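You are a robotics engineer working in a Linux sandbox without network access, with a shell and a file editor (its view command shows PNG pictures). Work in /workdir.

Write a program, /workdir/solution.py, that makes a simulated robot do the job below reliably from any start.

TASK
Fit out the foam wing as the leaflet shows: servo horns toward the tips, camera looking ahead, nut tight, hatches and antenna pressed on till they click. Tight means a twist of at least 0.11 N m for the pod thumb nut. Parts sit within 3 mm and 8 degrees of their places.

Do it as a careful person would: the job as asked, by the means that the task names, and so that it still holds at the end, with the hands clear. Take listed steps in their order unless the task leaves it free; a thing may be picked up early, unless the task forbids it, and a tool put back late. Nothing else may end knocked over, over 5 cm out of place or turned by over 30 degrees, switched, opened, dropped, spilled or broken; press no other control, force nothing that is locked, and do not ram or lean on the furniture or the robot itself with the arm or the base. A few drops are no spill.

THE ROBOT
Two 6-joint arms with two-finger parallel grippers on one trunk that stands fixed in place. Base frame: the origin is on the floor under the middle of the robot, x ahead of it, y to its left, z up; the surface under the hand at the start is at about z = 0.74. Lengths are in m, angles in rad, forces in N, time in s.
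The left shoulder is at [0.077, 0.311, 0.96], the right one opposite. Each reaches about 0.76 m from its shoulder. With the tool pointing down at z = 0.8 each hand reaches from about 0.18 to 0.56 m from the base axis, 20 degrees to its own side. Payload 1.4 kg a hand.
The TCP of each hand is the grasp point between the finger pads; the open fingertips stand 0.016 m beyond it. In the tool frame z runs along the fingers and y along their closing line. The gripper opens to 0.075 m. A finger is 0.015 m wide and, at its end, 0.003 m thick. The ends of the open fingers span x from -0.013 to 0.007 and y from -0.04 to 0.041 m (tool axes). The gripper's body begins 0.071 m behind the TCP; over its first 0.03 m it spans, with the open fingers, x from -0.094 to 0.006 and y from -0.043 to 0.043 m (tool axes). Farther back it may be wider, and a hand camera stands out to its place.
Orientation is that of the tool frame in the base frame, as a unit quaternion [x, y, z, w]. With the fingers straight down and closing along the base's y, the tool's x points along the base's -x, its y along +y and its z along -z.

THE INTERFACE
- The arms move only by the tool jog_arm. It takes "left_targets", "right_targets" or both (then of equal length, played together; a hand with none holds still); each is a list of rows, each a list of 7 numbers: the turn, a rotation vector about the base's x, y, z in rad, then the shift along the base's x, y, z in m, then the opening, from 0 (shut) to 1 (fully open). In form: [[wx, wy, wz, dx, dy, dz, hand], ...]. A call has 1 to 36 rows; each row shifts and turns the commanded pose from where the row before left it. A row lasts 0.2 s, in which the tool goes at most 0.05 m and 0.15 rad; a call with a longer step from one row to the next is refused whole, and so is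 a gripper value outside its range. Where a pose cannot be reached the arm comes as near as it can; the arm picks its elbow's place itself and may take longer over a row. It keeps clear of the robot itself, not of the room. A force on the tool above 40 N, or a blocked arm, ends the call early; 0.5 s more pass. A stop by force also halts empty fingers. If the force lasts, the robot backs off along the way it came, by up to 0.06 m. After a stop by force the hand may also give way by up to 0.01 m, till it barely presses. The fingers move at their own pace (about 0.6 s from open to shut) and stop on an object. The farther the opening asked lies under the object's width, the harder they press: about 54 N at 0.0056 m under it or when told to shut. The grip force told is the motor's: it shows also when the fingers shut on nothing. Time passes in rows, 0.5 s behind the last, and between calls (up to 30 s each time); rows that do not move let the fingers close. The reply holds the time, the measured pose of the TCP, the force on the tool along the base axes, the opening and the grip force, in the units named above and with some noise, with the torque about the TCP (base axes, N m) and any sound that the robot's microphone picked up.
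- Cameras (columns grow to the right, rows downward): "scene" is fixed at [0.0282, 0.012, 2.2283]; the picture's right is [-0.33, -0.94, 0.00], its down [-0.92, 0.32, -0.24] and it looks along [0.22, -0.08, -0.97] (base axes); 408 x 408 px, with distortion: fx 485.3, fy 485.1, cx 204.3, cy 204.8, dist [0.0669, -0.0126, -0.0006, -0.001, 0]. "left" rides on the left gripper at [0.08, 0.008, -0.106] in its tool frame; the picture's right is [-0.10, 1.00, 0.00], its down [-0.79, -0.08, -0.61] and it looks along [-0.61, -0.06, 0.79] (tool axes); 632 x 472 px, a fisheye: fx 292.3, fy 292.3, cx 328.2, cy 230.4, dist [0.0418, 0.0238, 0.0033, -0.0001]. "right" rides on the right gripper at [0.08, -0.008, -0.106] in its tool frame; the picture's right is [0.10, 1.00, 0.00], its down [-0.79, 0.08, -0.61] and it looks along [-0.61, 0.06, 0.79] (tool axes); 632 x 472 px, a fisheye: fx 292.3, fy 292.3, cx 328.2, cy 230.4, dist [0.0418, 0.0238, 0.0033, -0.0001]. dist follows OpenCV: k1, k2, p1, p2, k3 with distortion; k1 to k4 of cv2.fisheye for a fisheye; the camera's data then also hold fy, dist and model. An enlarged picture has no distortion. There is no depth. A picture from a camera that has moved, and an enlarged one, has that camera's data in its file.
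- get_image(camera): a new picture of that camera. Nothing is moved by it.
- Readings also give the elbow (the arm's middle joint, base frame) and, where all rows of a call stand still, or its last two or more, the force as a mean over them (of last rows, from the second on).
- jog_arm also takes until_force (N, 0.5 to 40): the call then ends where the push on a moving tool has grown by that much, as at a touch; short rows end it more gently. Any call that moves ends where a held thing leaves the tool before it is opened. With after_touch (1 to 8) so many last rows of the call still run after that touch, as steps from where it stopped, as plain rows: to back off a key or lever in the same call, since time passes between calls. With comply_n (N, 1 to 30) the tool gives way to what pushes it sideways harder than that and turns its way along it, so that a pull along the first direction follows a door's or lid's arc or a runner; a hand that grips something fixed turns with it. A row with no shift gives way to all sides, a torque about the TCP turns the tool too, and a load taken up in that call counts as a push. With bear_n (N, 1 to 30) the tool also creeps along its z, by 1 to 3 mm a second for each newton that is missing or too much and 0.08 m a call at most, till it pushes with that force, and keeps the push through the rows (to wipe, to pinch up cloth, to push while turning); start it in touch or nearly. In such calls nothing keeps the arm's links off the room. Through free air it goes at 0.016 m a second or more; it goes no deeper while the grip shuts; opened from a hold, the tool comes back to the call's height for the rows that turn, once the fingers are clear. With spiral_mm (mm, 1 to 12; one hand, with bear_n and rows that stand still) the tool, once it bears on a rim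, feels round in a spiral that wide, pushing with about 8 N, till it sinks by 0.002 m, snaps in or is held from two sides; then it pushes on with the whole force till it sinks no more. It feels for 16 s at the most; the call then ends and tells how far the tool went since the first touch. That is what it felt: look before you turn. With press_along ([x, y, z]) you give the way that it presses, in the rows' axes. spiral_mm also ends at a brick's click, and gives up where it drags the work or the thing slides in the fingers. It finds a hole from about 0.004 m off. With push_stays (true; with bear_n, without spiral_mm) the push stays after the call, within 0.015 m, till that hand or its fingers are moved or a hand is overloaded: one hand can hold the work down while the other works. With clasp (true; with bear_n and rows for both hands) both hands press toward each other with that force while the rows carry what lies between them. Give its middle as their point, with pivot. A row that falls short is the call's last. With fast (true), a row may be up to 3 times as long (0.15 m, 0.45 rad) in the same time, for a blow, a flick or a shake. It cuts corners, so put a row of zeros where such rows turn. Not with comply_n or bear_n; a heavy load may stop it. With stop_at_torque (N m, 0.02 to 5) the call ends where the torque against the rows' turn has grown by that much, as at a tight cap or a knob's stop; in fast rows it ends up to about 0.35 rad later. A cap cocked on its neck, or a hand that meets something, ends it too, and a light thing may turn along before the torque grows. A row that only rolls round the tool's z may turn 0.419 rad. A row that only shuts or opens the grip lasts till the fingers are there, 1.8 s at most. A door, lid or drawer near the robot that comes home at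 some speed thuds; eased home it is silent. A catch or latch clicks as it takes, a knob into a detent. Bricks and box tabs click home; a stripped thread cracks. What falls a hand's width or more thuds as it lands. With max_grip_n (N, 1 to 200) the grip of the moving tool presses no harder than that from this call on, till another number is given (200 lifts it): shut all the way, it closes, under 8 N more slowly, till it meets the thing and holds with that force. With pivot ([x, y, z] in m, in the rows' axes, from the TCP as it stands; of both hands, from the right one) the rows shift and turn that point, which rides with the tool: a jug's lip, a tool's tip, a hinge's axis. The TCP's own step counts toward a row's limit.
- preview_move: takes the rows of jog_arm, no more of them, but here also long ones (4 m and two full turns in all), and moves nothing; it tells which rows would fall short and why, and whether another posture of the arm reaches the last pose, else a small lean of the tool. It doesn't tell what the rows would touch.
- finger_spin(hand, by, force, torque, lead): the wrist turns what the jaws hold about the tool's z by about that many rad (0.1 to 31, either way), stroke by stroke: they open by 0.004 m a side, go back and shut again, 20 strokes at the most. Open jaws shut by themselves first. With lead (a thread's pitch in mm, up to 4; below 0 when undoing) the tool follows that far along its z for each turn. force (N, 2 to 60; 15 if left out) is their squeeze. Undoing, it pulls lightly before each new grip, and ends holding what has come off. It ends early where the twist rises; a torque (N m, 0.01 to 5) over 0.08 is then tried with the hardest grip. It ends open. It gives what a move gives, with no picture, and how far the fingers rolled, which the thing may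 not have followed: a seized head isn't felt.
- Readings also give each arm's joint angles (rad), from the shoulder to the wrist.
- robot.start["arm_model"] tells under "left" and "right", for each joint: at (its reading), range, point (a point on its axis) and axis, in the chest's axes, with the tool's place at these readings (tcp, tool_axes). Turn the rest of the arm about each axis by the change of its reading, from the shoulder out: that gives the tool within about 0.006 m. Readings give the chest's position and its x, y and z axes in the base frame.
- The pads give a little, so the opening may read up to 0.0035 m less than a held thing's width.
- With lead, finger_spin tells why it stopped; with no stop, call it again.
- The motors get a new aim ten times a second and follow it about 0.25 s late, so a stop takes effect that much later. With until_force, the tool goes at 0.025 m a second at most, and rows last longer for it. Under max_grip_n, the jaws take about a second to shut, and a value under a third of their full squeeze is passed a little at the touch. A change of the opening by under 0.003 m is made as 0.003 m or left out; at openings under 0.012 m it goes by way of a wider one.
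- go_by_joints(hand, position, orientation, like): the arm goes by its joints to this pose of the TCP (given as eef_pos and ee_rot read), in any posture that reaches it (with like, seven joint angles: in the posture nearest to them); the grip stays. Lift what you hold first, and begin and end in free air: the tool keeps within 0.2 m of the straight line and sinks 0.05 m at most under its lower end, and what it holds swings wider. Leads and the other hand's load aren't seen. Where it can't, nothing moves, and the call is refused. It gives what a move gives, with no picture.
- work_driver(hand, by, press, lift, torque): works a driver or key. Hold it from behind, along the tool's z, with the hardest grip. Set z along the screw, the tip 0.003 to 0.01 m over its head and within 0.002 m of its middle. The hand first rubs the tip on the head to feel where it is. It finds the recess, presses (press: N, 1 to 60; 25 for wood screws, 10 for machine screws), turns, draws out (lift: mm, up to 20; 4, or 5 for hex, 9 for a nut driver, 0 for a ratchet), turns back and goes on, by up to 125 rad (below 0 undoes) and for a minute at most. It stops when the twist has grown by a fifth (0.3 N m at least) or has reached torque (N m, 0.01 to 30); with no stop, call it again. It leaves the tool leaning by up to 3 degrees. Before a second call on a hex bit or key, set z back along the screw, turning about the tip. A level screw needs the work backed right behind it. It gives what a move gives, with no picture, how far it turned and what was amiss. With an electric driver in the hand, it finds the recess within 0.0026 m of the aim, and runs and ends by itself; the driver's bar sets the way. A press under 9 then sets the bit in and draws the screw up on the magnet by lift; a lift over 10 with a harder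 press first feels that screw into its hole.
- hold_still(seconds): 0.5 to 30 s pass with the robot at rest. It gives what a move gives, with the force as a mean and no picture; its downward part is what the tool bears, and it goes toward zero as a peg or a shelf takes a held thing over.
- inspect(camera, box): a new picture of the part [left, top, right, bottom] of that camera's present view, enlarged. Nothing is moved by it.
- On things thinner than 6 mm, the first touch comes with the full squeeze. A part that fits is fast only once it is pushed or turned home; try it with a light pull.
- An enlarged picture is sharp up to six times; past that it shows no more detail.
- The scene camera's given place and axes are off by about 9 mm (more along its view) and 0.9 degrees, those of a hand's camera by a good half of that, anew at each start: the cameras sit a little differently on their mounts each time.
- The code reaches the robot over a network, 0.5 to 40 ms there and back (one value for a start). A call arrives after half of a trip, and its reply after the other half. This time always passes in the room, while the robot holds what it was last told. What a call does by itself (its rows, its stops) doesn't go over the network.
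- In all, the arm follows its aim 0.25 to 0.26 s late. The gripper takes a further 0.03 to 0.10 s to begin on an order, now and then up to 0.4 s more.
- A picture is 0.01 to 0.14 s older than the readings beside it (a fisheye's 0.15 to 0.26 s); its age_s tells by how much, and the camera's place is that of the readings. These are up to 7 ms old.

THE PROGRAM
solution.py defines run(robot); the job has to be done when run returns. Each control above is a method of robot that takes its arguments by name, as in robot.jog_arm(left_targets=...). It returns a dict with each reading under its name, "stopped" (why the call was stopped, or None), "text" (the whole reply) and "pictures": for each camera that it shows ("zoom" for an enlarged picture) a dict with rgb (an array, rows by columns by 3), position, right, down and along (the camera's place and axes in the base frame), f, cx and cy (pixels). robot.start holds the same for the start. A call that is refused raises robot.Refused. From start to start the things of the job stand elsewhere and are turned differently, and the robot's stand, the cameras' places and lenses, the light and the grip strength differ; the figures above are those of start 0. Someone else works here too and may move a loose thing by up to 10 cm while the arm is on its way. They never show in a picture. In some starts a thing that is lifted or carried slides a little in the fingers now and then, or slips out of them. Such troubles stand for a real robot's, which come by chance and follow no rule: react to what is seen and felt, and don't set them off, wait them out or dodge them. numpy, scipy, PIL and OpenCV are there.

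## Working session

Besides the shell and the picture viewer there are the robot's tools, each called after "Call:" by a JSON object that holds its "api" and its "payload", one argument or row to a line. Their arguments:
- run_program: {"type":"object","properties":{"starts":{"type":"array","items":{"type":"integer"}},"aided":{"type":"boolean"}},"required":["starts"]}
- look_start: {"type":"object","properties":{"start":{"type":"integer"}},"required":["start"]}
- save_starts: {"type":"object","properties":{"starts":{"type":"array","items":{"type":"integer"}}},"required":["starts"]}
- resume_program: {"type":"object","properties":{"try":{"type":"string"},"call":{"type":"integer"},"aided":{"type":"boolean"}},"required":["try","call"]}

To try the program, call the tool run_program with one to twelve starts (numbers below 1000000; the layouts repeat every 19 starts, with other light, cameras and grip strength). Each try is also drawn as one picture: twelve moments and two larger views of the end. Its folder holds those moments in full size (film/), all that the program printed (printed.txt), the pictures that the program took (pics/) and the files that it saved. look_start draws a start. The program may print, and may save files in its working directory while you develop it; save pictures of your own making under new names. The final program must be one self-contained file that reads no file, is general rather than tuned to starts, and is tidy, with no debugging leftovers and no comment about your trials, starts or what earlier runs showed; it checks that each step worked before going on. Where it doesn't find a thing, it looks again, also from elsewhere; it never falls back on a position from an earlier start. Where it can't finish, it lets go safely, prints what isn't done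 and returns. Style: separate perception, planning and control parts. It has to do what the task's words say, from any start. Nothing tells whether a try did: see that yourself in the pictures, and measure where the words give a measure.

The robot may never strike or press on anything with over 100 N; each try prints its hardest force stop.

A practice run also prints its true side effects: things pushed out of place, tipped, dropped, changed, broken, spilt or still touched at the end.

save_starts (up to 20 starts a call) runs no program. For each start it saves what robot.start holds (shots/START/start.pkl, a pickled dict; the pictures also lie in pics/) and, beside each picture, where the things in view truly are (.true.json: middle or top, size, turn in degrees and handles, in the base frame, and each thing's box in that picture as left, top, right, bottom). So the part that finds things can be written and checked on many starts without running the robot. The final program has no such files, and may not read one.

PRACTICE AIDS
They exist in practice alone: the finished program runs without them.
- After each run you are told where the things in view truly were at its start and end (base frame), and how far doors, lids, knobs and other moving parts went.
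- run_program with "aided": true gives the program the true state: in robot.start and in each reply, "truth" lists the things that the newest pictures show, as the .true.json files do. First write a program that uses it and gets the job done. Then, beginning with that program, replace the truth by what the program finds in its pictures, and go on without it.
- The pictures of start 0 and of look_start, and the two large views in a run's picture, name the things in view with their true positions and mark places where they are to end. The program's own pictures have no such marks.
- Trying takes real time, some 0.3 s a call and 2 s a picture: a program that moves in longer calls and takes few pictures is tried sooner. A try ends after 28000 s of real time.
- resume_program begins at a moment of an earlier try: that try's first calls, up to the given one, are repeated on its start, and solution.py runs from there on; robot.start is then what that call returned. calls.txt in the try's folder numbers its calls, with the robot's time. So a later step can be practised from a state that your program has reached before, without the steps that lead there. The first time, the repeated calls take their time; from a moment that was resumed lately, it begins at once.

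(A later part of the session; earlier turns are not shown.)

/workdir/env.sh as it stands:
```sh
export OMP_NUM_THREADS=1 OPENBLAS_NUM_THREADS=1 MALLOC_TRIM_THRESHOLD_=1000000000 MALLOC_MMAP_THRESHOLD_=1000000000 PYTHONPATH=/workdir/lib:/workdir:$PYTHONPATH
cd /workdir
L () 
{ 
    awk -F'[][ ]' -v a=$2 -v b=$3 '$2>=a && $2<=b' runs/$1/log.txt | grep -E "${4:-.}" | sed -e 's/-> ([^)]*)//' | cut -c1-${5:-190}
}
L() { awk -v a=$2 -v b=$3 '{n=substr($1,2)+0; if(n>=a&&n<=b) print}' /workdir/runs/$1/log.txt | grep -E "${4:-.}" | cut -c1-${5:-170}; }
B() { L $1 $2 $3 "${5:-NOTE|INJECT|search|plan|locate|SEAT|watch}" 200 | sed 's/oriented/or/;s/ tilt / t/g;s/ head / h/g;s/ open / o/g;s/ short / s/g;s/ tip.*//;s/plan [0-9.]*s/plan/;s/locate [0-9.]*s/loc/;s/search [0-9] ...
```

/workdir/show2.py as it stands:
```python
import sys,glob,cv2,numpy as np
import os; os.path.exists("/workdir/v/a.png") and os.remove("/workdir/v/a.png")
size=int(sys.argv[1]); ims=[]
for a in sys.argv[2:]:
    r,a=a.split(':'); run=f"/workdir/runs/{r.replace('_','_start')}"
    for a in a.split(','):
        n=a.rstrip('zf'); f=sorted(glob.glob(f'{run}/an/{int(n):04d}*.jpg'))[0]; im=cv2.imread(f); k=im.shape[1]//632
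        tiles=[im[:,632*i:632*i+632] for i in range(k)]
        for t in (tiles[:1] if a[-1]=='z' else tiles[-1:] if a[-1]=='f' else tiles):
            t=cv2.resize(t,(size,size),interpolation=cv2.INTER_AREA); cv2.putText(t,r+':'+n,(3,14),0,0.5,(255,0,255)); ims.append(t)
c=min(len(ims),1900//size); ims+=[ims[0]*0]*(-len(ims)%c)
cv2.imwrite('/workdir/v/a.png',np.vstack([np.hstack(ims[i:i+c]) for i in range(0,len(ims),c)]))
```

Call:
{"api": "run_program", "payload": {
  "starts": [212,213,214,215,216,217,218,219,220,221,222,223],
  "aided": true
}}

```text
start 212: the program ran to its end; ended at 1041 s after 799 calls; force stops 0; side effects: none; picture: runs/037_start212/film.png
truly, at the start (base frame, m): foam wing middle [0.446, -0.122, 0.758], turned -94.0 degrees; carbon spar middle [0.455, -0.425, 0.75], turned 11.0 degrees; wing battery middle [0.354, 0.285, 0.756], turned 79.0 degrees; radio receiver middle [0.336, 0.21, 0.751], turned -90.0 degrees; autopilot module middle [0.428, 0.205, 0.752], turned -14.0 degrees; motor driver middle [0.484, 0.196, 0.751], turned -60.0 degrees; wing camera middle [0.536, 0.205, 0.757], turned -113.0 degrees; satellite receiver middle [0.32, 0.162, 0.752], turned 163.0 degrees; video transmitter middle [0.479, 0.287, 0.755], turned 8.0 degrees; servo middle [0.374, 0.215, 0.756], turned -38.0 degrees; servo middle [0.379, 0.17, 0.756], turned -120.0 degrees; wing fin middle [0.471, 0.158, 0.783], turned -90.0 degrees; wing fin middle [0.553, 0.158, 0.783], turned -90.0 degrees; motor pod middle [0.744, 0.179, 0.755], turned -72.0 degrees; nose hatch middle [0.398, -0.497, 0.753], turned -79.0 degrees; tail hatch middle [0.523, -0.473, 0.752], turned -79.0 degrees
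truly, at the end (base frame, m): foam wing middle [0.384, -0.107, 0.758], turned -90.0 degrees; carbon spar middle [0.402, -0.106, 0.756], turned 90.0 degrees; wing camera middle [0.255, -0.107, 0.772], turned -90.0 degrees; satellite receiver middle [0.37, -0.034, 0.762], turned 90.0 degrees; video transmitter middle [0.371, -0.179, 0.764], turned -90.0 degrees; servo middle [0.445, -0.228, 0.758], turned -90.0 degrees; servo middle [0.444, 0.016, 0.758], turned 90.0 degrees; wing fin middle [0.469, -0.309, 0.782], turned -90.0 degrees; wing fin middle [0.468, 0.096, 0.782], turned -90.0 degrees; motor pod middle [0.512, -0.106, 0.782], turned -91.0 degrees; nose hatch middle [0.335, -0.107, 0.777], turned -90.0 degrees; tail hatch middle [0.441, -0.106, 0.775], turned -90.0 degrees; pod thumb nut middle [0.49, -0.106, 0.777], turned 157.0 degrees; stubby antenna middle [0.371, -0.179, 0.79], turned 101.0 degrees; hatch tray middle [0.46, -0.493, 0.746], turned -79.0 degrees; wing gear tray middle [0.444, 0.22, 0.749], turned -90.0 degrees
The wing is fitted out.

start 213: the program ran to its end; ended at 541 s after 413 calls; force stops 3, the hardest at 41 N; side effects: none; picture: runs/037_start213/film.png
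truly, at the start (base frame, m): foam wing middle [0.413, -0.072, 0.758], turned -88.0 degrees; carbon spar middle [0.417, -0.386, 0.75], turned -3.0 degrees; wing battery middle [0.306, 0.32, 0.756], turned -90.0 degrees; radio receiver middle [0.287, 0.274, 0.751], turned -71.0 degrees; autopilot module middle [0.329, 0.265, 0.752], turned -76.0 degrees; motor driver middle [0.214, 0.228, 0.747], turned 89.0 degrees; wing camera middle [0.444, 0.258, 0.757], turned -90.0 degrees; satellite receiver middle [0.386, 0.258, 0.752], turned -90.0 degrees; video transmitter middle [0.444, 0.32, 0.755], turned -90.0 degrees; servo middle [0.279, 0.198, 0.756], turned -179.0 degrees; servo middle [0.346, 0.206, 0.756], turned -90.0 degrees; wing fin middle [0.421, 0.208, 0.783], turned -90.0 degrees; wing fin middle [0.503, 0.208, 0.783], turned -90.0 degrees; motor pod middle [0.498, 0.29, 0.759], turned -90.0 degrees; nose hatch middle [0.328, -0.469, 0.753], turned 158.0 degrees; tail hatch middle [0.458, -0.45, 0.752], turned 76.0 degrees
truly, at the end (base frame, m): foam wing middle [0.308, -0.086, 0.758], turned -79.0 degrees; carbon spar middle [0.326, -0.083, 0.756], turned 101.0 degrees; wing battery middle [0.306, 0.32, 0.756], turned -90.0 degrees; radio receiver middle [0.287, 0.274, 0.751], turned -71.0 degrees; autopilot module middle [0.329, 0.265, 0.752], turned -76.0 degrees; motor driver middle [0.214, 0.228, 0.747], turned 89.0 degrees; wing camera middle [0.444, 0.258, 0.757], turned -90.0 degrees; satellite receiver middle [0.386, 0.258, 0.752], turned -90.0 degrees; servo middle [0.345, 0.046, 0.758], turned 101.0 degrees; servo middle [0.408, 0.018, 0.755], turned 91.0 degrees; wing fin middle [0.421, 0.208, 0.783], turned -90.0 degrees; wing fin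 middle [0.503, 0.208, 0.783], turned -90.0 degrees; motor pod middle [0.498, 0.29, 0.759], turned -90.0 degrees; nose hatch middle [0.328, -0.469, 0.753], turned 158.0 degrees; tail hatch middle [0.458, -0.45, 0.752], turned 76.0 degrees; pod thumb nut middle [0.416, -0.512, 0.75], turned 162.0 degrees
Not done: right servo, battery, autopilot, radio receiver, motor driver, video transmitter, satellite receiver, motor pod, thumb nut, tail hatch, nose hatch, antenna, camera, right fin, left fin

start 214: the program ran to its end; ended at 1026 s after 756 calls; force stops 0; side effects: none; picture: runs/037_start214/film.png
truly, at the start (base frame, m): foam wing middle [0.418, -0.121, 0.758], turned -92.0 degrees; carbon spar middle [0.41, -0.392, 0.75], turned 0.0 degrees; wing battery middle [0.321, 0.281, 0.756], turned 79.0 degrees; radio receiver middle [0.291, 0.188, 0.751], turned 20.0 degrees; autopilot module middle [0.386, 0.27, 0.752], turned -90.0 degrees; motor driver middle [0.33, 0.21, 0.751], turned -90.0 degrees; wing camera middle [0.444, 0.208, 0.757], turned -90.0 degrees; satellite receiver middle [0.386, 0.208, 0.752], turned -90.0 degrees; video transmitter middle [0.347, 0.147, 0.755], turned -89.0 degrees; servo middle [0.279, 0.15, 0.756], turned -1.0 degrees; servo middle [0.236, 0.323, 0.752], turned -125.0 degrees; wing fin middle [0.421, 0.158, 0.783], turned -90.0 degrees; wing fin middle [0.503, 0.158, 0.783], turned -90.0 degrees; motor pod middle [0.498, 0.24, 0.759], turned -90.0 degrees; nose hatch middle [0.34, -0.452, 0.753], turned -90.0 degrees; tail hatch middle [0.468, -0.453, 0.752], turned -90.0 degrees
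truly, at the end (base frame, m): foam wing middle [0.391, -0.11, 0.758], turned -89.0 degrees; carbon spar middle [0.409, -0.109, 0.756], turned 91.0 degrees; wing camera middle [0.262, -0.113, 0.772], turned -89.0 degrees; satellite receiver middle [0.376, -0.038, 0.762], turned -179.0 degrees; video transmitter middle [0.38, -0.182, 0.764], turned -89.0 degrees; servo middle [0.449, 0.014, 0.758], turned 91.0 degrees; servo middle [0.455, -0.23, 0.758], turned -89.0 degrees; wing fin middle [0.48, -0.308, 0.782], turned -89.0 degrees; wing fin middle [0.47, 0.095, 0.782], turned -88.0 degrees; motor pod middle [0.519, -0.107, 0.782], turned -90.0 degrees; nose hatch middle [0.342, -0.111, 0.778], turned -88.0 degrees; tail hatch middle [0.448, -0.108, 0.775], turned -88.0 degrees; pod thumb nut middle [0.497, -0.107, 0.777], turned 18.0 degrees; stubby antenna middle [0.38, -0.182, 0.79], turned 144.0 degrees; hatch tray middle [0.402, -0.46, 0.746], turned -90.0 degrees; wing gear tray middle [0.394, 0.219, 0.749], turned -90.0 degrees
The wing is fitted out.

start 215: the program ran to its end; ended at 1176 s after 856 calls; force stops 0; side effects: none; picture: runs/037_start215/film.png
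truly, at the start (base frame, m): foam wing middle [0.459, -0.018, 0.758], turned -88.0 degrees; carbon spar middle [0.46, -0.304, 0.75], turned -3.0 degrees; wing battery middle [0.356, 0.37, 0.756], turned -90.0 degrees; radio receiver middle [0.336, 0.31, 0.751], turned -90.0 degrees; autopilot module middle [0.425, 0.382, 0.752], turned -81.0 degrees; motor driver middle [0.39, 0.312, 0.751], turned 96.0 degrees; wing camera middle [0.482, 0.324, 0.757], turned -96.0 degrees; satellite receiver middle [0.436, 0.308, 0.752], turned -90.0 degrees; video transmitter middle [0.494, 0.37, 0.755], turned -90.0 degrees; servo middle [0.34, 0.256, 0.756], turned -90.0 degrees; servo middle [0.396, 0.256, 0.756], turned -90.0 degrees; wing fin middle [0.471, 0.258, 0.783], turned -90.0 degrees; wing fin middle [0.553, 0.258, 0.783], turned -90.0 degrees; motor pod middle [0.548, 0.34, 0.759], turned -90.0 degrees; nose hatch middle [0.387, -0.36, 0.753], turned -93.0 degrees; tail hatch middle [0.515, -0.367, 0.752], turned -93.0 degrees
truly, at the end (base frame, m): foam wing middle [0.328, -0.019, 0.758], turned -89.0 degrees; carbon spar middle [0.346, -0.019, 0.756], turned 91.0 degrees; wing camera middle [0.199, -0.021, 0.772], turned -88.0 degrees; satellite receiver middle [0.313, 0.053, 0.761], turned -179.0 degrees; video transmitter middle [0.316, -0.091, 0.764], turned 91.0 degrees; servo middle [0.392, -0.14, 0.758], turned -89.0 degrees; servo middle [0.386, 0.105, 0.758], turned 91.0 degrees; wing fin middle [0.417, -0.219, 0.782], turned -89.0 degrees; wing fin middle [0.407, 0.186, 0.782], turned -88.0 degrees; motor pod middle [0.456, -0.016, 0.782], turned -90.0 degrees; nose hatch middle [0.279, -0.02, 0.777], turned -89.0 degrees; tail hatch middle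 [0.385, -0.017, 0.775], turned -88.0 degrees; pod thumb nut middle [0.434, -0.016, 0.777], turned -104.0 degrees; stubby antenna middle [0.316, -0.091, 0.79], turned 126.0 degrees; hatch tray middle [0.448, -0.372, 0.746], turned -93.0 degrees; wing gear tray middle [0.444, 0.323, 0.749], turned -89.0 degrees
The wing is fitted out.

start 216: the program ran to its end; ended at 988 s after 712 calls; force stops 0; side effects: none; picture: runs/037_start216/film.png
truly, at the start (base frame, m): foam wing middle [0.344, -0.067, 0.758], turned -89.0 degrees; carbon spar middle [0.379, -0.374, 0.75], turned 8.0 degrees; wing battery middle [0.256, 0.32, 0.756], turned -90.0 degrees; radio receiver middle [0.236, 0.243, 0.751], turned -150.0 degrees; autopilot module middle [0.346, 0.32, 0.752], turned -21.0 degrees; motor driver middle [0.274, 0.372, 0.747], turned -174.0 degrees; wing camera middle [0.189, 0.265, 0.753], turned 94.0 degrees; satellite receiver middle [0.336, 0.258, 0.752], turned -90.0 degrees; video transmitter middle [0.394, 0.32, 0.755], turned -90.0 degrees; servo middle [0.24, 0.206, 0.756], turned -90.0 degrees; servo middle [0.296, 0.206, 0.756], turned -90.0 degrees; wing fin middle [0.371, 0.208, 0.783], turned -90.0 degrees; wing fin middle [0.453, 0.208, 0.783], turned -90.0 degrees; motor pod middle [0.448, 0.29, 0.759], turned -90.0 degrees; nose hatch middle [0.318, -0.443, 0.753], turned -82.0 degrees; tail hatch middle [0.486, -0.414, 0.752], turned 81.0 degrees
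truly, at the end (base frame, m): foam wing middle [0.352, -0.054, 0.758], turned -92.0 degrees; carbon spar middle [0.37, -0.055, 0.756], turned 88.0 degrees; wing camera middle [0.223, -0.048, 0.772], turned -93.0 degrees; satellite receiver middle [0.341, 0.018, 0.762], turned 178.0 degrees; video transmitter middle [0.336, -0.126, 0.764], turned -92.0 degrees; servo middle [0.408, -0.179, 0.758], turned -93.0 degrees; servo middle [0.418, 0.065, 0.758], turned 88.0 degrees; wing fin middle [0.428, -0.259, 0.782], turned -92.0 degrees; wing fin middle [0.445, 0.144, 0.782], turned -92.0 degrees; motor pod middle [0.48, -0.06, 0.782], turned -94.0 degrees; nose hatch middle [0.303, -0.052, 0.777], turned -93.0 degrees; tail hatch middle [0.409, -0.056, 0.775], turned 88.0 degrees; pod thumb nut middle [0.458, -0.058, 0.777], turned 169.0 degrees; stubby antenna middle [0.336, -0.126, 0.79], turned 97.0 degrees; hatch tray middle [0.381, -0.442, 0.746], turned -82.0 degrees; wing gear tray middle [0.344, 0.268, 0.749], turned -90.0 degrees
The wing is fitted out.

start 217: the program ran to its end; ended at 959 s after 723 calls; force stops 0; side effects: none; picture: runs/037_start217/film.png
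truly, at the start (base frame, m): foam wing middle [0.471, -0.03, 0.758], turned -90.0 degrees; carbon spar middle [0.462, -0.336, 0.75], turned 0.0 degrees; wing battery middle [0.386, 0.406, 0.756], turned -102.0 degrees; radio receiver middle [0.354, 0.351, 0.751], turned -102.0 degrees; autopilot module middle [0.469, 0.374, 0.752], turned -52.0 degrees; motor driver middle [0.396, 0.342, 0.751], turned -102.0 degrees; wing camera middle [0.507, 0.316, 0.757], turned -102.0 degrees; satellite receiver middle [0.451, 0.328, 0.752], turned -102.0 degrees; video transmitter middle [0.521, 0.376, 0.755], turned -102.0 degrees; servo middle [0.346, 0.298, 0.756], turned -102.0 degrees; servo middle [0.385, 0.287, 0.756], turned 40.0 degrees; wing fin middle [0.474, 0.272, 0.783], turned -102.0 degrees; wing fin middle [0.554, 0.254, 0.783], turned -102.0 degrees; motor pod middle [0.567, 0.335, 0.759], turned -102.0 degrees; nose hatch middle [0.391, -0.396, 0.753], turned -90.0 degrees; tail hatch middle [0.551, -0.456, 0.752], turned -71.0 degrees
truly, at the end (base frame, m): foam wing middle [0.333, -0.015, 0.758], turned -93.0 degrees; carbon spar middle [0.35, -0.016, 0.756], turned 87.0 degrees; wing camera middle [0.204, -0.008, 0.772], turned -93.0 degrees; satellite receiver middle [0.323, 0.057, 0.762], turned 177.0 degrees; video transmitter middle [0.315, -0.087, 0.764], turned 87.0 degrees; servo middle [0.387, -0.14, 0.758], turned -93.0 degrees; servo middle [0.399, 0.103, 0.758], turned 87.0 degrees; wing fin middle [0.427, 0.182, 0.782], turned -93.0 degrees; wing fin middle [0.407, -0.22, 0.782], turned -93.0 degrees; motor pod middle [0.46, -0.022, 0.782], turned -93.0 degrees; nose hatch middle [0.284, -0.013, 0.777], turned -93.0 degrees; tail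 hatch middle [0.39, -0.018, 0.775], turned -93.0 degrees; pod thumb nut middle [0.438, -0.021, 0.777], turned 135.0 degrees; stubby antenna middle [0.315, -0.087, 0.79], turned -82.0 degrees; hatch tray middle [0.453, -0.404, 0.746], turned -90.0 degrees; wing gear tray middle [0.461, 0.338, 0.749], turned -102.0 degrees
The wing is fitted out.

start 218: the program ran to its end; ended at 914 s after 678 calls; force stops 0; side effects: none; picture: runs/037_start218/film.png
truly, at the start (base frame, m): foam wing middle [0.404, -0.122, 0.758], turned -89.0 degrees; carbon spar middle [0.383, -0.405, 0.75], turned 8.0 degrees; wing battery middle [0.306, 0.276, 0.756], turned -92.0 degrees; radio receiver middle [0.285, 0.217, 0.751], turned -92.0 degrees; autopilot module middle [0.386, 0.274, 0.752], turned -92.0 degrees; motor driver middle [0.329, 0.216, 0.751], turned -92.0 degrees; wing camera middle [0.442, 0.211, 0.757], turned -92.0 degrees; satellite receiver middle [0.385, 0.212, 0.752], turned -92.0 degrees; video transmitter middle [0.444, 0.273, 0.755], turned -92.0 degrees; servo middle [0.287, 0.163, 0.756], turned -92.0 degrees; servo middle [0.343, 0.161, 0.756], turned -92.0 degrees; wing fin middle [0.418, 0.161, 0.783], turned -92.0 degrees; wing fin middle [0.5, 0.159, 0.783], turned -92.0 degrees; motor pod middle [0.497, 0.241, 0.759], turned -92.0 degrees; nose hatch middle [0.322, -0.474, 0.753], turned -82.0 degrees; tail hatch middle [0.499, -0.48, 0.752], turned 175.0 degrees
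truly, at the end (base frame, m): foam wing middle [0.379, -0.113, 0.758], turned -90.0 degrees; carbon spar middle [0.397, -0.113, 0.756], turned 90.0 degrees; wing camera middle [0.25, -0.112, 0.772], turned -90.0 degrees; satellite receiver middle [0.366, -0.041, 0.762], turned 90.0 degrees; video transmitter middle [0.366, -0.185, 0.764], turned -90.0 degrees; servo middle [0.44, 0.009, 0.758], turned 90.0 degrees; servo middle [0.44, -0.235, 0.758], turned -90.0 degrees; wing fin middle [0.464, -0.316, 0.782], turned -90.0 degrees; wing fin middle [0.464, 0.089, 0.782], turned -90.0 degrees; motor pod middle [0.507, -0.113, 0.782], turned -91.0 degrees; nose hatch middle [0.33, -0.113, 0.777], turned -90.0 degrees; tail hatch middle [0.436, -0.113, 0.775], turned 90.0 degrees; pod thumb nut middle [0.485, -0.113, 0.777], turned -99.0 degrees; stubby antenna middle [0.366, -0.185, 0.79], turned -132.0 degrees; hatch tray middle [0.384, -0.473, 0.746], turned -82.0 degrees; wing gear tray middle [0.393, 0.223, 0.749], turned -92.0 degrees
The wing is fitted out.

start 219: the program ran to its end; ended at 1041 s after 804 calls; force stops 0; side effects: none; picture: runs/037_start219/film.png
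truly, at the start (base frame, m): foam wing middle [0.323, -0.132, 0.758], turned -90.0 degrees; carbon spar middle [0.376, -0.42, 0.75], turned -3.0 degrees; wing battery middle [0.264, 0.266, 0.756], turned -93.0 degrees; radio receiver middle [0.241, 0.207, 0.751], turned -93.0 degrees; autopilot module middle [0.344, 0.262, 0.752], turned -93.0 degrees; motor driver middle [0.501, 0.306, 0.749], turned 156.0 degrees; wing camera middle [0.398, 0.197, 0.757], turned -93.0 degrees; satellite receiver middle [0.341, 0.2, 0.752], turned -93.0 degrees; video transmitter middle [0.402, 0.259, 0.755], turned -93.0 degrees; servo middle [0.219, 0.152, 0.756], turned 29.0 degrees; servo middle [0.298, 0.15, 0.756], turned -93.0 degrees; wing fin middle [0.373, 0.148, 0.783], turned -93.0 degrees; wing fin middle [0.455, 0.144, 0.783], turned -93.0 degrees; motor pod middle [0.454, 0.226, 0.759], turned -93.0 degrees; nose hatch middle [0.302, -0.476, 0.753], turned -93.0 degrees; tail hatch middle [0.43, -0.483, 0.752], turned -93.0 degrees
truly, at the end (base frame, m): foam wing middle [0.338, -0.124, 0.758], turned -92.0 degrees; carbon spar middle [0.355, -0.124, 0.756], turned 88.0 degrees; wing camera middle [0.208, -0.12, 0.772], turned -92.0 degrees; satellite receiver middle [0.326, -0.051, 0.762], turned 88.0 degrees; video transmitter middle [0.322, -0.196, 0.764], turned -92.0 degrees; servo middle [0.402, -0.004, 0.758], turned 88.0 degrees; servo middle [0.395, -0.248, 0.758], turned -91.0 degrees; wing fin middle [0.416, -0.328, 0.782], turned -92.0 degrees; wing fin middle [0.428, 0.076, 0.782], turned -92.0 degrees; motor pod middle [0.465, -0.128, 0.782], turned -93.0 degrees; nose hatch middle [0.289, -0.123, 0.777], turned -92.0 degrees; tail hatch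 middle [0.395, -0.126, 0.775], turned -92.0 degrees; pod thumb nut middle [0.444, -0.127, 0.777], turned -86.0 degrees; stubby antenna middle [0.322, -0.196, 0.79], turned 99.0 degrees; hatch tray middle [0.364, -0.487, 0.746], turned -93.0 degrees; wing gear tray middle [0.373, 0.211, 0.749], turned -94.0 degrees
The wing is fitted out.

start 220: the program ran to its end; ended at 937 s after 699 calls; force stops 0; side effects: none; picture: runs/037_start220/film.png
truly, at the start (base frame, m): foam wing middle [0.269, 0.037, 0.758], turned -89.0 degrees; carbon spar middle [0.292, -0.255, 0.75], turned 2.0 degrees; wing battery middle [0.207, 0.422, 0.756], turned -90.0 degrees; radio receiver middle [0.187, 0.362, 0.751], turned -90.0 degrees; autopilot module middle [0.287, 0.422, 0.752], turned -90.0 degrees; motor driver middle [0.223, 0.372, 0.751], turned -56.0 degrees; wing camera middle [0.344, 0.36, 0.757], turned -90.0 degrees; satellite receiver middle [0.287, 0.36, 0.752], turned -90.0 degrees; video transmitter middle [0.345, 0.422, 0.755], turned -90.0 degrees; servo middle [0.191, 0.308, 0.756], turned -90.0 degrees; servo middle [0.233, 0.308, 0.756], turned 33.0 degrees; wing fin middle [0.322, 0.31, 0.783], turned -90.0 degrees; wing fin middle [0.404, 0.311, 0.783], turned -90.0 degrees; motor pod middle [0.399, 0.393, 0.759], turned -90.0 degrees; nose hatch middle [0.224, -0.318, 0.753], turned -88.0 degrees; tail hatch middle [0.352, -0.312, 0.752], turned -88.0 degrees
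truly, at the end (base frame, m): foam wing middle [0.331, 0.052, 0.758], turned -90.0 degrees; carbon spar middle [0.349, 0.051, 0.756], turned 90.0 degrees; wing camera middle [0.201, 0.053, 0.772], turned -90.0 degrees; satellite receiver middle [0.318, 0.123, 0.762], turned 180.0 degrees; video transmitter middle [0.318, -0.021, 0.764], turned 90.0 degrees; servo middle [0.391, -0.071, 0.758], turned -90.0 degrees; servo middle [0.392, 0.173, 0.758], turned 90.0 degrees; wing fin middle [0.416, 0.252, 0.782], turned -90.0 degrees; wing fin middle [0.413, -0.151, 0.782], turned -90.0 degrees; motor pod middle [0.458, 0.051, 0.782], turned -89.0 degrees; nose hatch middle [0.282, 0.052, 0.777], turned -91.0 degrees; tail hatch middle [0.388, 0.052, 0.775], turned -90.0 degrees; pod thumb nut middle [0.437, 0.051, 0.777], turned -105.0 degrees; stubby antenna middle [0.318, -0.021, 0.79], turned -2.0 degrees; wing gear tray middle [0.324, 0.372, 0.749], turned -91.0 degrees; hatch tray middle [0.286, -0.323, 0.746], turned -88.0 degrees
The wing is fitted out.

start 221: the program ran to its end; ended at 970 s after 741 calls; force stops 0; side effects: none; picture: runs/037_start221/film.png
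truly, at the start (base frame, m): foam wing middle [0.43, -0.071, 0.758], turned -92.0 degrees; carbon spar middle [0.44, -0.351, 0.75], turned 2.0 degrees; wing battery middle [0.356, 0.32, 0.756], turned -90.0 degrees; radio receiver middle [0.312, 0.262, 0.751], turned 82.0 degrees; autopilot module middle [0.436, 0.32, 0.752], turned -90.0 degrees; motor driver middle [0.38, 0.26, 0.751], turned -90.0 degrees; wing camera middle [0.482, 0.274, 0.757], turned 175.0 degrees; satellite receiver middle [0.436, 0.258, 0.752], turned -90.0 degrees; video transmitter middle [0.494, 0.32, 0.755], turned -90.0 degrees; servo middle [0.34, 0.206, 0.756], turned -90.0 degrees; servo middle [0.396, 0.206, 0.756], turned -90.0 degrees; wing fin middle [0.471, 0.208, 0.783], turned -90.0 degrees; wing fin middle [0.553, 0.208, 0.783], turned -90.0 degrees; motor pod middle [0.548, 0.29, 0.759], turned -90.0 degrees; nose hatch middle [0.373, -0.414, 0.753], turned -88.0 degrees; tail hatch middle [0.485, -0.423, 0.752], turned -74.0 degrees
truly, at the end (base frame, m): foam wing middle [0.383, -0.055, 0.758], turned -92.0 degrees; carbon spar middle [0.401, -0.056, 0.756], turned 88.0 degrees; wing camera middle [0.254, -0.051, 0.772], turned -92.0 degrees; video transmitter middle [0.368, -0.126, 0.764], turned 88.0 degrees; servo middle [0.44, -0.179, 0.758], turned -92.0 degrees; servo middle [0.447, 0.065, 0.758], turned 88.0 degrees; wing fin middle [0.462, -0.258, 0.782], turned -92.0 degrees; wing fin middle [0.474, 0.144, 0.782], turned -92.0 degrees; motor pod middle [0.511, -0.059, 0.782], turned -93.0 degrees; nose hatch middle [0.334, -0.054, 0.777], turned -92.0 degrees; tail hatch middle [0.44, -0.057, 0.775], turned -92.0 degrees; pod thumb nut middle [0.489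, -0.059, 0.777], turned 91.0 degrees; stubby antenna middle [0.368, -0.126, 0.79], turned 93.0 degrees; hatch tray middle [0.434, -0.418, 0.746], turned -88.0 degrees; wing gear tray middle [0.444, 0.27, 0.749], turned -90.0 degrees
The wing is fitted out.

start 222: the program ran to its end; ended at 936 s after 672 calls; force stops 0; side effects: none; picture: runs/037_start222/film.png
truly, at the start (base frame, m): foam wing middle [0.342, -0.071, 0.758], turned -92.0 degrees; carbon spar middle [0.37, -0.376, 0.75], turned -10.0 degrees; wing battery middle [0.259, 0.317, 0.756], turned -91.0 degrees; radio receiver middle [0.239, 0.257, 0.751], turned -91.0 degrees; autopilot module middle [0.339, 0.316, 0.752], turned -91.0 degrees; motor driver middle [0.283, 0.256, 0.751], turned -91.0 degrees; wing camera middle [0.396, 0.253, 0.757], turned -91.0 degrees; satellite receiver middle [0.339, 0.254, 0.752], turned -91.0 degrees; video transmitter middle [0.397, 0.315, 0.755], turned -91.0 degrees; servo middle [0.242, 0.203, 0.756], turned -91.0 degrees; servo middle [0.296, 0.192, 0.756], turned 67.0 degrees; wing fin middle [0.373, 0.203, 0.783], turned -91.0 degrees; wing fin middle [0.455, 0.202, 0.783], turned -91.0 degrees; motor pod middle [0.451, 0.284, 0.759], turned -91.0 degrees; nose hatch middle [0.29, -0.423, 0.753], turned -100.0 degrees; tail hatch middle [0.416, -0.446, 0.752], turned -100.0 degrees
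truly, at the end (base frame, m): foam wing middle [0.352, -0.053, 0.758], turned -93.0 degrees; carbon spar middle [0.37, -0.054, 0.756], turned 87.0 degrees; wing camera middle [0.223, -0.046, 0.772], turned -93.0 degrees; satellite receiver middle [0.342, 0.019, 0.762], turned 87.0 degrees; video transmitter middle [0.335, -0.125, 0.764], turned 88.0 degrees; servo middle [0.419, 0.066, 0.758], turned 87.0 degrees; servo middle [0.407, -0.178, 0.758], turned -93.0 degrees; wing fin middle [0.427, -0.259, 0.782], turned -94.0 degrees; wing fin middle [0.446, 0.143, 0.782], turned -93.0 degrees; motor pod middle [0.48, -0.059, 0.782], turned -94.0 degrees; nose hatch middle [0.303, -0.051, 0.777], turned -93.0 degrees; tail hatch middle [0.409, -0.056, 0.775], turned -93.0 degrees; pod thumb nut middle [0.458, -0.058, 0.777], turned 165.0 degrees; stubby antenna middle [0.335, -0.125, 0.79], turned 104.0 degrees; hatch tray middle [0.35, -0.442, 0.746], turned -100.0 degrees; wing gear tray middle [0.347, 0.265, 0.749], turned -91.0 degrees
The wing is fitted out.

start 223: the program ran to its end; ended at 968 s after 728 calls; force stops 0; side effects: none; picture: runs/037_start223/film.png
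truly, at the start (base frame, m): foam wing middle [0.294, -0.125, 0.758], turned -90.0 degrees; carbon spar middle [0.306, -0.405, 0.75], turned -2.0 degrees; wing battery middle [0.206, 0.27, 0.756], turned -90.0 degrees; radio receiver middle [0.186, 0.21, 0.751], turned -90.0 degrees; autopilot module middle [0.294, 0.282, 0.752], turned -59.0 degrees; motor driver middle [0.23, 0.21, 0.751], turned -90.0 degrees; wing camera middle [0.344, 0.208, 0.757], turned -90.0 degrees; satellite receiver middle [0.286, 0.208, 0.752], turned -90.0 degrees; video transmitter middle [0.344, 0.27, 0.755], turned -90.0 degrees; servo middle [0.206, 0.153, 0.756], turned 113.0 degrees; servo middle [0.246, 0.156, 0.756], turned -90.0 degrees; wing fin middle [0.321, 0.158, 0.783], turned -90.0 degrees; wing fin middle [0.403, 0.158, 0.783], turned -90.0 degrees; motor pod middle [0.398, 0.24, 0.759], turned -90.0 degrees; nose hatch middle [0.234, -0.462, 0.753], turned -92.0 degrees; tail hatch middle [0.362, -0.467, 0.752], turned -92.0 degrees
truly, at the end (base frame, m): foam wing middle [0.345, -0.113, 0.758], turned -93.0 degrees; carbon spar middle [0.363, -0.113, 0.756], turned 87.0 degrees; wing camera middle [0.217, -0.107, 0.772], turned -93.0 degrees; satellite receiver middle [0.335, -0.041, 0.762], turned 88.0 degrees; video transmitter middle [0.33, -0.184, 0.764], turned -92.0 degrees; servo middle [0.411, 0.006, 0.758], turned 88.0 degrees; servo middle [0.4, -0.237, 0.758], turned -92.0 degrees; wing fin middle [0.42, -0.318, 0.782], turned -93.0 degrees; wing fin middle [0.439, 0.086, 0.782], turned -93.0 degrees; motor pod middle [0.473, -0.119, 0.782], turned -93.0 degrees; nose hatch middle [0.296, -0.111, 0.777], turned -92.0 degrees; tail hatch middle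 [0.402, -0.115, 0.775], turned -92.0 degrees; pod thumb nut middle [0.451, -0.118, 0.777], turned -69.0 degrees; stubby antenna middle [0.33, -0.184, 0.79], turned 95.0 degrees; hatch tray middle [0.296, -0.472, 0.746], turned -92.0 degrees; wing gear tray middle [0.323, 0.221, 0.749], turned -91.0 degrees
The wing is fitted out.
```

```bash
cd /workdir; source env.sh; grep -h 'NOTE\|=====\|plan \|leaflet\|search' runs/037_start213/log.txt | cut -c1-190 | head -70
```

```text
[8 8s] search 11s servo:0.67 servo:0.75 batte:0.70 autop:0.75 recei:0.87 motor:0.00 trans:0.74 satel:0.73 pod:0.90 camer:0.60 fin:0.68 fin:0.72
[12 17s] search 1s servo:0.67 servo:0.75 batte:0.70 autop:0.75 recei:0.87 motor:0.74 trans:0.74 satel:0.73 pod:0.90 camer:0.60 fin:0.68 fin:0.72
[20 29s] search 3s spar:0.86 nut:0.72 tail :0.75 nose :0.76 anten:0.49*
[20 29s] leaflet [195 -24  -3] 69
[20 29s] ===== spar real 91s cpu 18s mem 248
[32 48s] plan 2.9s spar spar 2.4 right tilt 0 head -4 open 14 short 0.0 > right tilt 0 head 90 open 12 short 13.5 tip (0.0 -1.0 5.6) w 5.0
[46 67s] ===== over spar real 157s cpu 21s mem 248
[69 96s] ===== left servo real 218s cpu 24s mem 248
[69 96s] plan 1.6s left servo left servo 3.3 left tilt 0 head 89 open 32 short 0.0 > left tilt 0 head -91 open 27 short 6.9 tip (0.0 -1.0 6.2) w 23.0
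[69 96s] plan 0.9s left servo left servo 3.1 left tilt 0 head 91 open 33 short 0.0 > left tilt 0 head -1 open 28 short 5.2 tip (-3.8 0.0 6.2) w 24.0
[104 136s] plan 9.3s left servo table 7.0 left tilt 4 head -1 open 30 short 0.0 > left tilt 15 head -0 open 28 short 0.0 tip (-5.2 0.0 7.4) w 24.0
[104 136s] plan 0.9s left servo left servo 3.3 left tilt 0 head 89 open 32 short 0.0 > left tilt 0 head -90 open 27 short 6.9 tip (0.0 -1.0 6.2) w 23.0
[149 196s] NOTE the servo cannot be put in as it is held
[158 207s] plan 8.5s left servo table 8.1 left tilt 4 head -0 open 30 short 0.0 > left tilt 15 head 68 open 28 short 0.0 tip (-5.2 0.0 7.4) w 24.0
[158 207s] plan 2.1s left servo left servo 2.7 right tilt 15 head -45 open 33 short 0.0 > right tilt 15 head 1 open 28 short 5.2 tip (-4.5 0.0 7.1) w 24.0
[204 268s] NOTE the right arm did not arrive: it fell short
[213 280s] plan 8.8s left servo table 7.4 right tilt 4 head 1 open 30 short 0.0 > right tilt 15 head -0 open 28 short 0.0 tip (-2.3 0.0 7.7) w 24.0
[213 280s] plan 0.9s left servo left servo 2.7 right tilt 15 head 68 open 33 short 0.0 > right tilt 15 head 2 open 28 short 5.2 tip (-4.5 0.0 7.1) w 24.0
[261 335s] NOTE the servo sticks in the wing
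[297 391s] NOTE the servo is not in its place
[300 396s] search 3s servo:0.54
[304 408s] plan 9.0s left servo table 7.1 left tilt 4 head -1 open 30 short 0.0 > left tilt 15 head -23 open 28 short 0.0 tip (-5.2 0.0 7.4) w 24.0
[304 408s] plan 1.2s left servo left servo 3.5 left tilt 4 head 5 open 33 short 0.0 > left tilt 15 head -1 open 28 short 5.2 tip (-4.5 0.0 7.1) w 24.0
[407 527s] NOTE the servo sticks in the wing
[412 532s] ===== right servo real 1290s cpu 128s mem 338
[412 532s] NOTE min() iterable argument is empty Error Traceback (most recent call last):
[412 532s] NOTE min() iterable argument is empty Error Traceback (most recent call last):
[412 532s] NOTE min() iterable argument is empty Error Traceback (most recent call last):
[412 532s] NOTE min() iterable argument is empty Error Traceback (most recent call last):
[412 532s] NOTE min() iterable argument is empty Error Traceback (most recent call last):
[412 532s] NOTE min() iterable argument is empty Error Traceback (most recent call last):
[412 532s] NOTE min() iterable argument is empty Error Traceback (most recent call last):
[412 532s] NOTE min() iterable argument is empty Error Traceback (most recent call last):
[412 532s] NOTE min() iterable argument is empty Error Traceback (most recent call last):
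[412 532s] NOTE min() iterable argument is empty Error Traceback (most recent call last):
[412 532s] NOTE min() iterable argument is empty Error Traceback (most recent call last):
[412 532s] NOTE min() iterable argument is empty Error Traceback (most recent call last):
[412 532s] NOTE min() iterable argument is empty Error Traceback (most recent call last):
[412 532s] NOTE min() iterable argument is empty Error Traceback (most recent call last):
[412 532s] NOTE min() iterable argument is empty Error Traceback (most recent call last):
[412 532s] NOTE min() iterable argument is empty Error Traceback (most recent call last):
[412 532s] NOTE min() iterable argument is empty Error Traceback (most recent call last):
[412 532s] NOTE min() iterable argument is empty Error Traceback (most recent call last):
[412 532s] NOTE min() iterable argument is empty Error Traceback (most recent call last):
[412 532s] NOTE min() iterable argument is empty Error Traceback (most recent call last):
[412 532s] NOTE min() iterable argument is empty Error Traceback (most recent call last):
[412 532s] NOTE min() iterable argument is empty Error Traceback (most recent call last):
[412 532s] NOTE min() iterable argument is empty Error Traceback (most recent call last):
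[412 532s] NOTE min() iterable argument is empty Error Traceback (most recent call last):
[412 532s] ===== end real 1290s cpu 129s mem 338
[413 541s] NOTE Not done: right servo, battery, autopilot, radio receiver, motor driver, video transmitter, satellite receiver, motor pod, thumb nut, tail hatch, nose hatch, antenna, camera,
```

View /workdir/runs/037_start213/film.png

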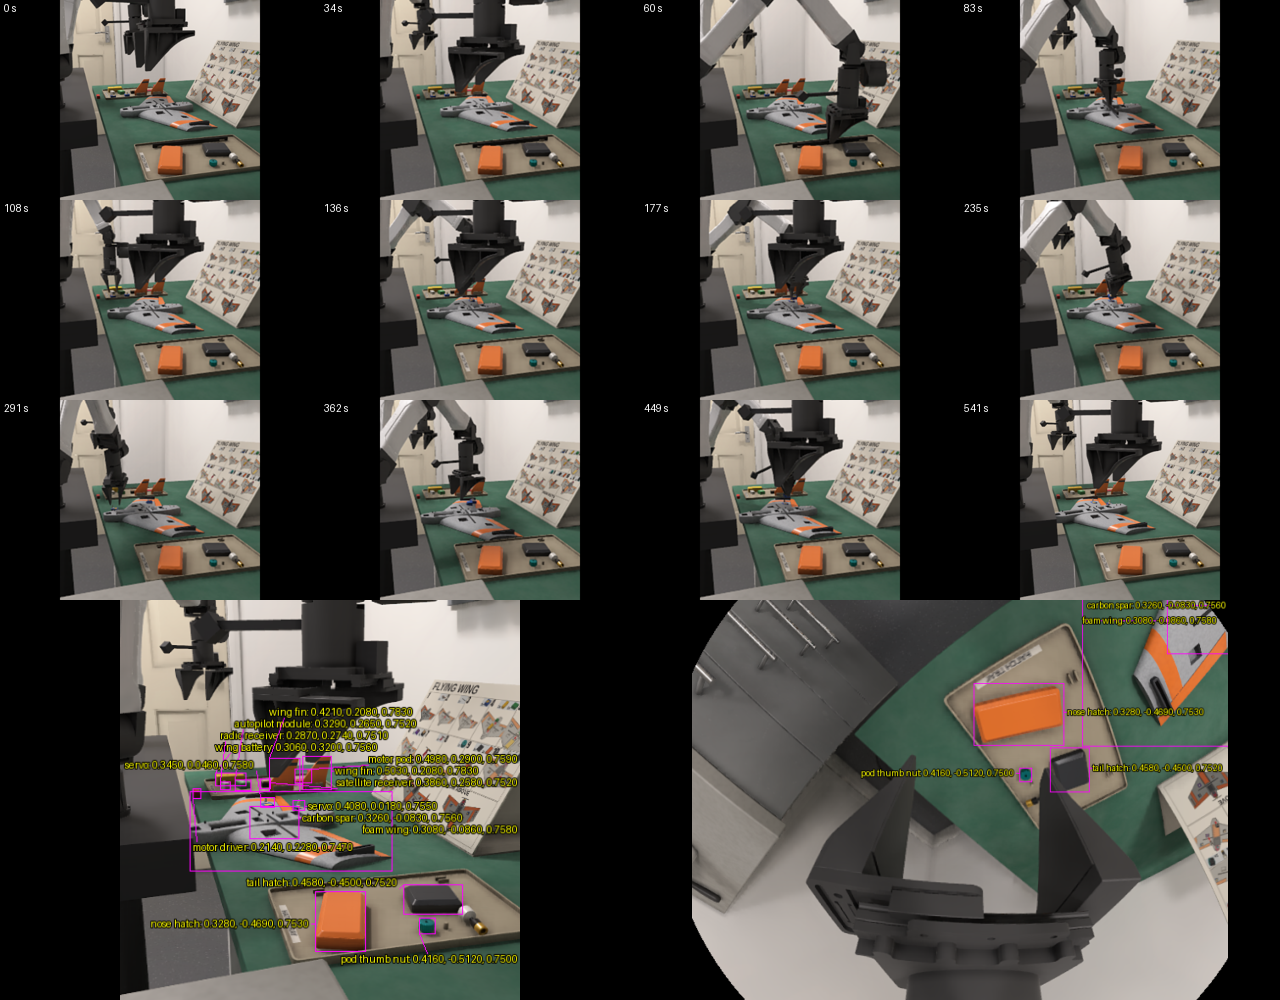

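```bash
cd /workdir; source env.sh; L 037_start213 78 106 | cut -c1-230; python3 show2.py 420 037_213:$(grep SEAT runs/037_start213/log.txt | head -4 | sed 's/^\[\([0-9]*\) .*/\1z/' | tr '\n' ',' | sed 's/,$//')
```

```text
[78 112s] L 1r (1.3 -0.1 0.6) -> (289.1 200.4 765.2) F (0.5 -1.0 -0.5) w33.1    
[79 112s] L 1r (0.5 -1.1 0.4) -> (288.7 199.1 765.8) F (0.3 -0.3 -0.5) w33.1    
[80 113s] L 1r (0.0 0.0 0.0) -> (290.2 199.1 766.0) F (0.3 0.3 0.2) w22.7    
[81 114s] L 4r (0.2 -0.0 45.3) -> (289.0 200.2 809.8) F (0.5 0.4 -0.7) w22.7    
[82 118s] L 12r (150.9 -159.3 -8.7) -> (438.3 38.8 802.5) F (-1.9 1.7 0.3) w22.7  rel (-0.7 1.0 33.9 | 0.2 0.4 -0.0)  
[84 118s] look L wing (0.2 4.6 -2.8 | 0.1 0.6 0.4) load 0.84 (1.8 0.1 0.0 | 0.1 0.3 -0.1) rel (-2.7 5.7 31.3 | 0.1 1.2 0.4) TRUE (61.0 127.0 50.0) yaw -180 tilt 1 z [38, 
[85 120s] L 5r (3.7 -4.3 -14.1) -> (442.6 37.0 784.5) F (2.1 0.3 0.0) w22.7  rel (1.6 -3.9 16.2 | -9.5 -0.4 -0.1)  
[87 120s] look L wing (-1.5 -1.6 0.1 | 0.1 -0.1 -0.6) load 0.83 (0.1 0.0 -0.2 | -0.0 0.2 -0.0) rel (-0.1 -5.3 16.5 | -9.3 -0.3 -0.6) TRUE (63.0 118.0 35.0) yaw 179 tilt 1
[88 122s] L 3r (2.0 3.2 -3.1) -> (443.7 38.7 783.4) F (0.6 0.0 -0.4) w22.7  rel (2.4 -1.9 15.2 | -9.3 -0.4 -0.6)  
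[89 124s] L 3r (-0.4 -0.1 -4.8) -> (445.1 37.6 780.4) F (1.1 -0.9 -0.5) w22.7  rel (4.0 -3.1 12.2 | -9.5 -0.9 -0.7)  
[90 125s] L 4r (-6.0 5.1 -2.3) -> (440.9 41.7 775.9) F (1.6 -1.5 0.5) w22.7  rel (-0.2 0.7 7.7 | -10.0 -0.9 0.0)  
[91 126s] L 4r (-1.8 1.3 2.1) -> (437.0 43.7 776.6) F (0.2 -0.4 -0.2) w22.7  rel (-4.2 2.7 8.5 | -9.9 -0.5 0.0)  
[92 127s] L 3r (-0.3 -2.6 -1.0) -> (437.5 42.7 779.2) F (-1.7 0.9 0.8) w22.7  rel (-3.8 5.5 10.8 | -0.0 -0.5 0.0)  
[93 128s] L 2r (-0.0 0.0 -6.0) -> (438.0 42.1 778.7) F (-0.9 0.8 1.4) w22.7  rel (-3.3 4.9 10.2 | -0.1 -0.6 0.1)  
[94 129s] L 2r (-0.6 0.7 -6.0) -> (439.3 41.2 775.0) F (-0.2 0.1 1.6) w22.7  rel (-1.8 3.9 6.5 | -0.5 -1.0 0.1)  
[95 130s] L 2r (1.4 -1.0 -1.9) -> (439.1 40.1 774.6) F (0.7 -0.4 2.3) w22.7  rel (-2.2 2.9 6.2 | -0.3 -0.2 -0.1)  
[97 130s] look L wing (4.8 -3.8 1.5 | -0.1 0.4 -0.9) load 0.85 (0.0 -0.0 -0.1 | -0.1 -0.1 0.1) rel (2.4 -0.9 7.9 | -0.4 0.2 -1.1) TRUE (66.1 121.9 25.0) yaw 179 tilt 1 z 
[98 132s] L 1r (0.0 0.0 0.0) -> (439.6 41.2 772.5) F (-0.1 0.6 0.6) w45.7    
[99 134s] L 4r (0.2 0.2 45.0) -> (436.3 42.9 806.3) F (-0.3 0.3 0.0) w45.7    
[101 134s] look L wing (0.6 -0.4 -1.5 | -0.0 -0.3 0.0)
[101 134s] SEAT left servo True out 7.1 0.84 (1.0 0.0 4.6 | 0.1 -12.7 -0.2) TRUE (61.1 121.0 21.0) yaw -180 tilt 21 z [6, 37]
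[102 136s] L 2r (-59.0 -0.3 5.3) -> (379.9 40.2 810.7) F (-0.4 -0.8 0.2) w74.9    
[104 136s] look L wing (0.5 0.1 0.1 | 0.0 -0.1 0.0)
[104 136s] SEAT left servo True out 7.9 0.85 (2.5 -0.4 4.0 | -1.7 -18.9 -0.5) TRUE (61.1 121.0 21.0) yaw -180 tilt 21 z [6, 37]
[104 136s] plan 9.3s left servo table 7.0 left tilt 4 head -1 open 30 short 0.0 > left tilt 15 head -0 open 28 short 0.0 tip (-5.2 0.0 7.4) w 24.0
[104 136s] plan 0.9s left servo left servo 3.3 left tilt 0 head 89 open 32 short 0.0 > left tilt 0 head -90 open 27 short 6.9 tip (0.0 -1.0 6.2) w 23.0
[105 148s] L 13r (-24.5 158.0 8.4) -> (356.3 203.2 822.1) F (0.4 0.1 -0.5) w32.0    
```

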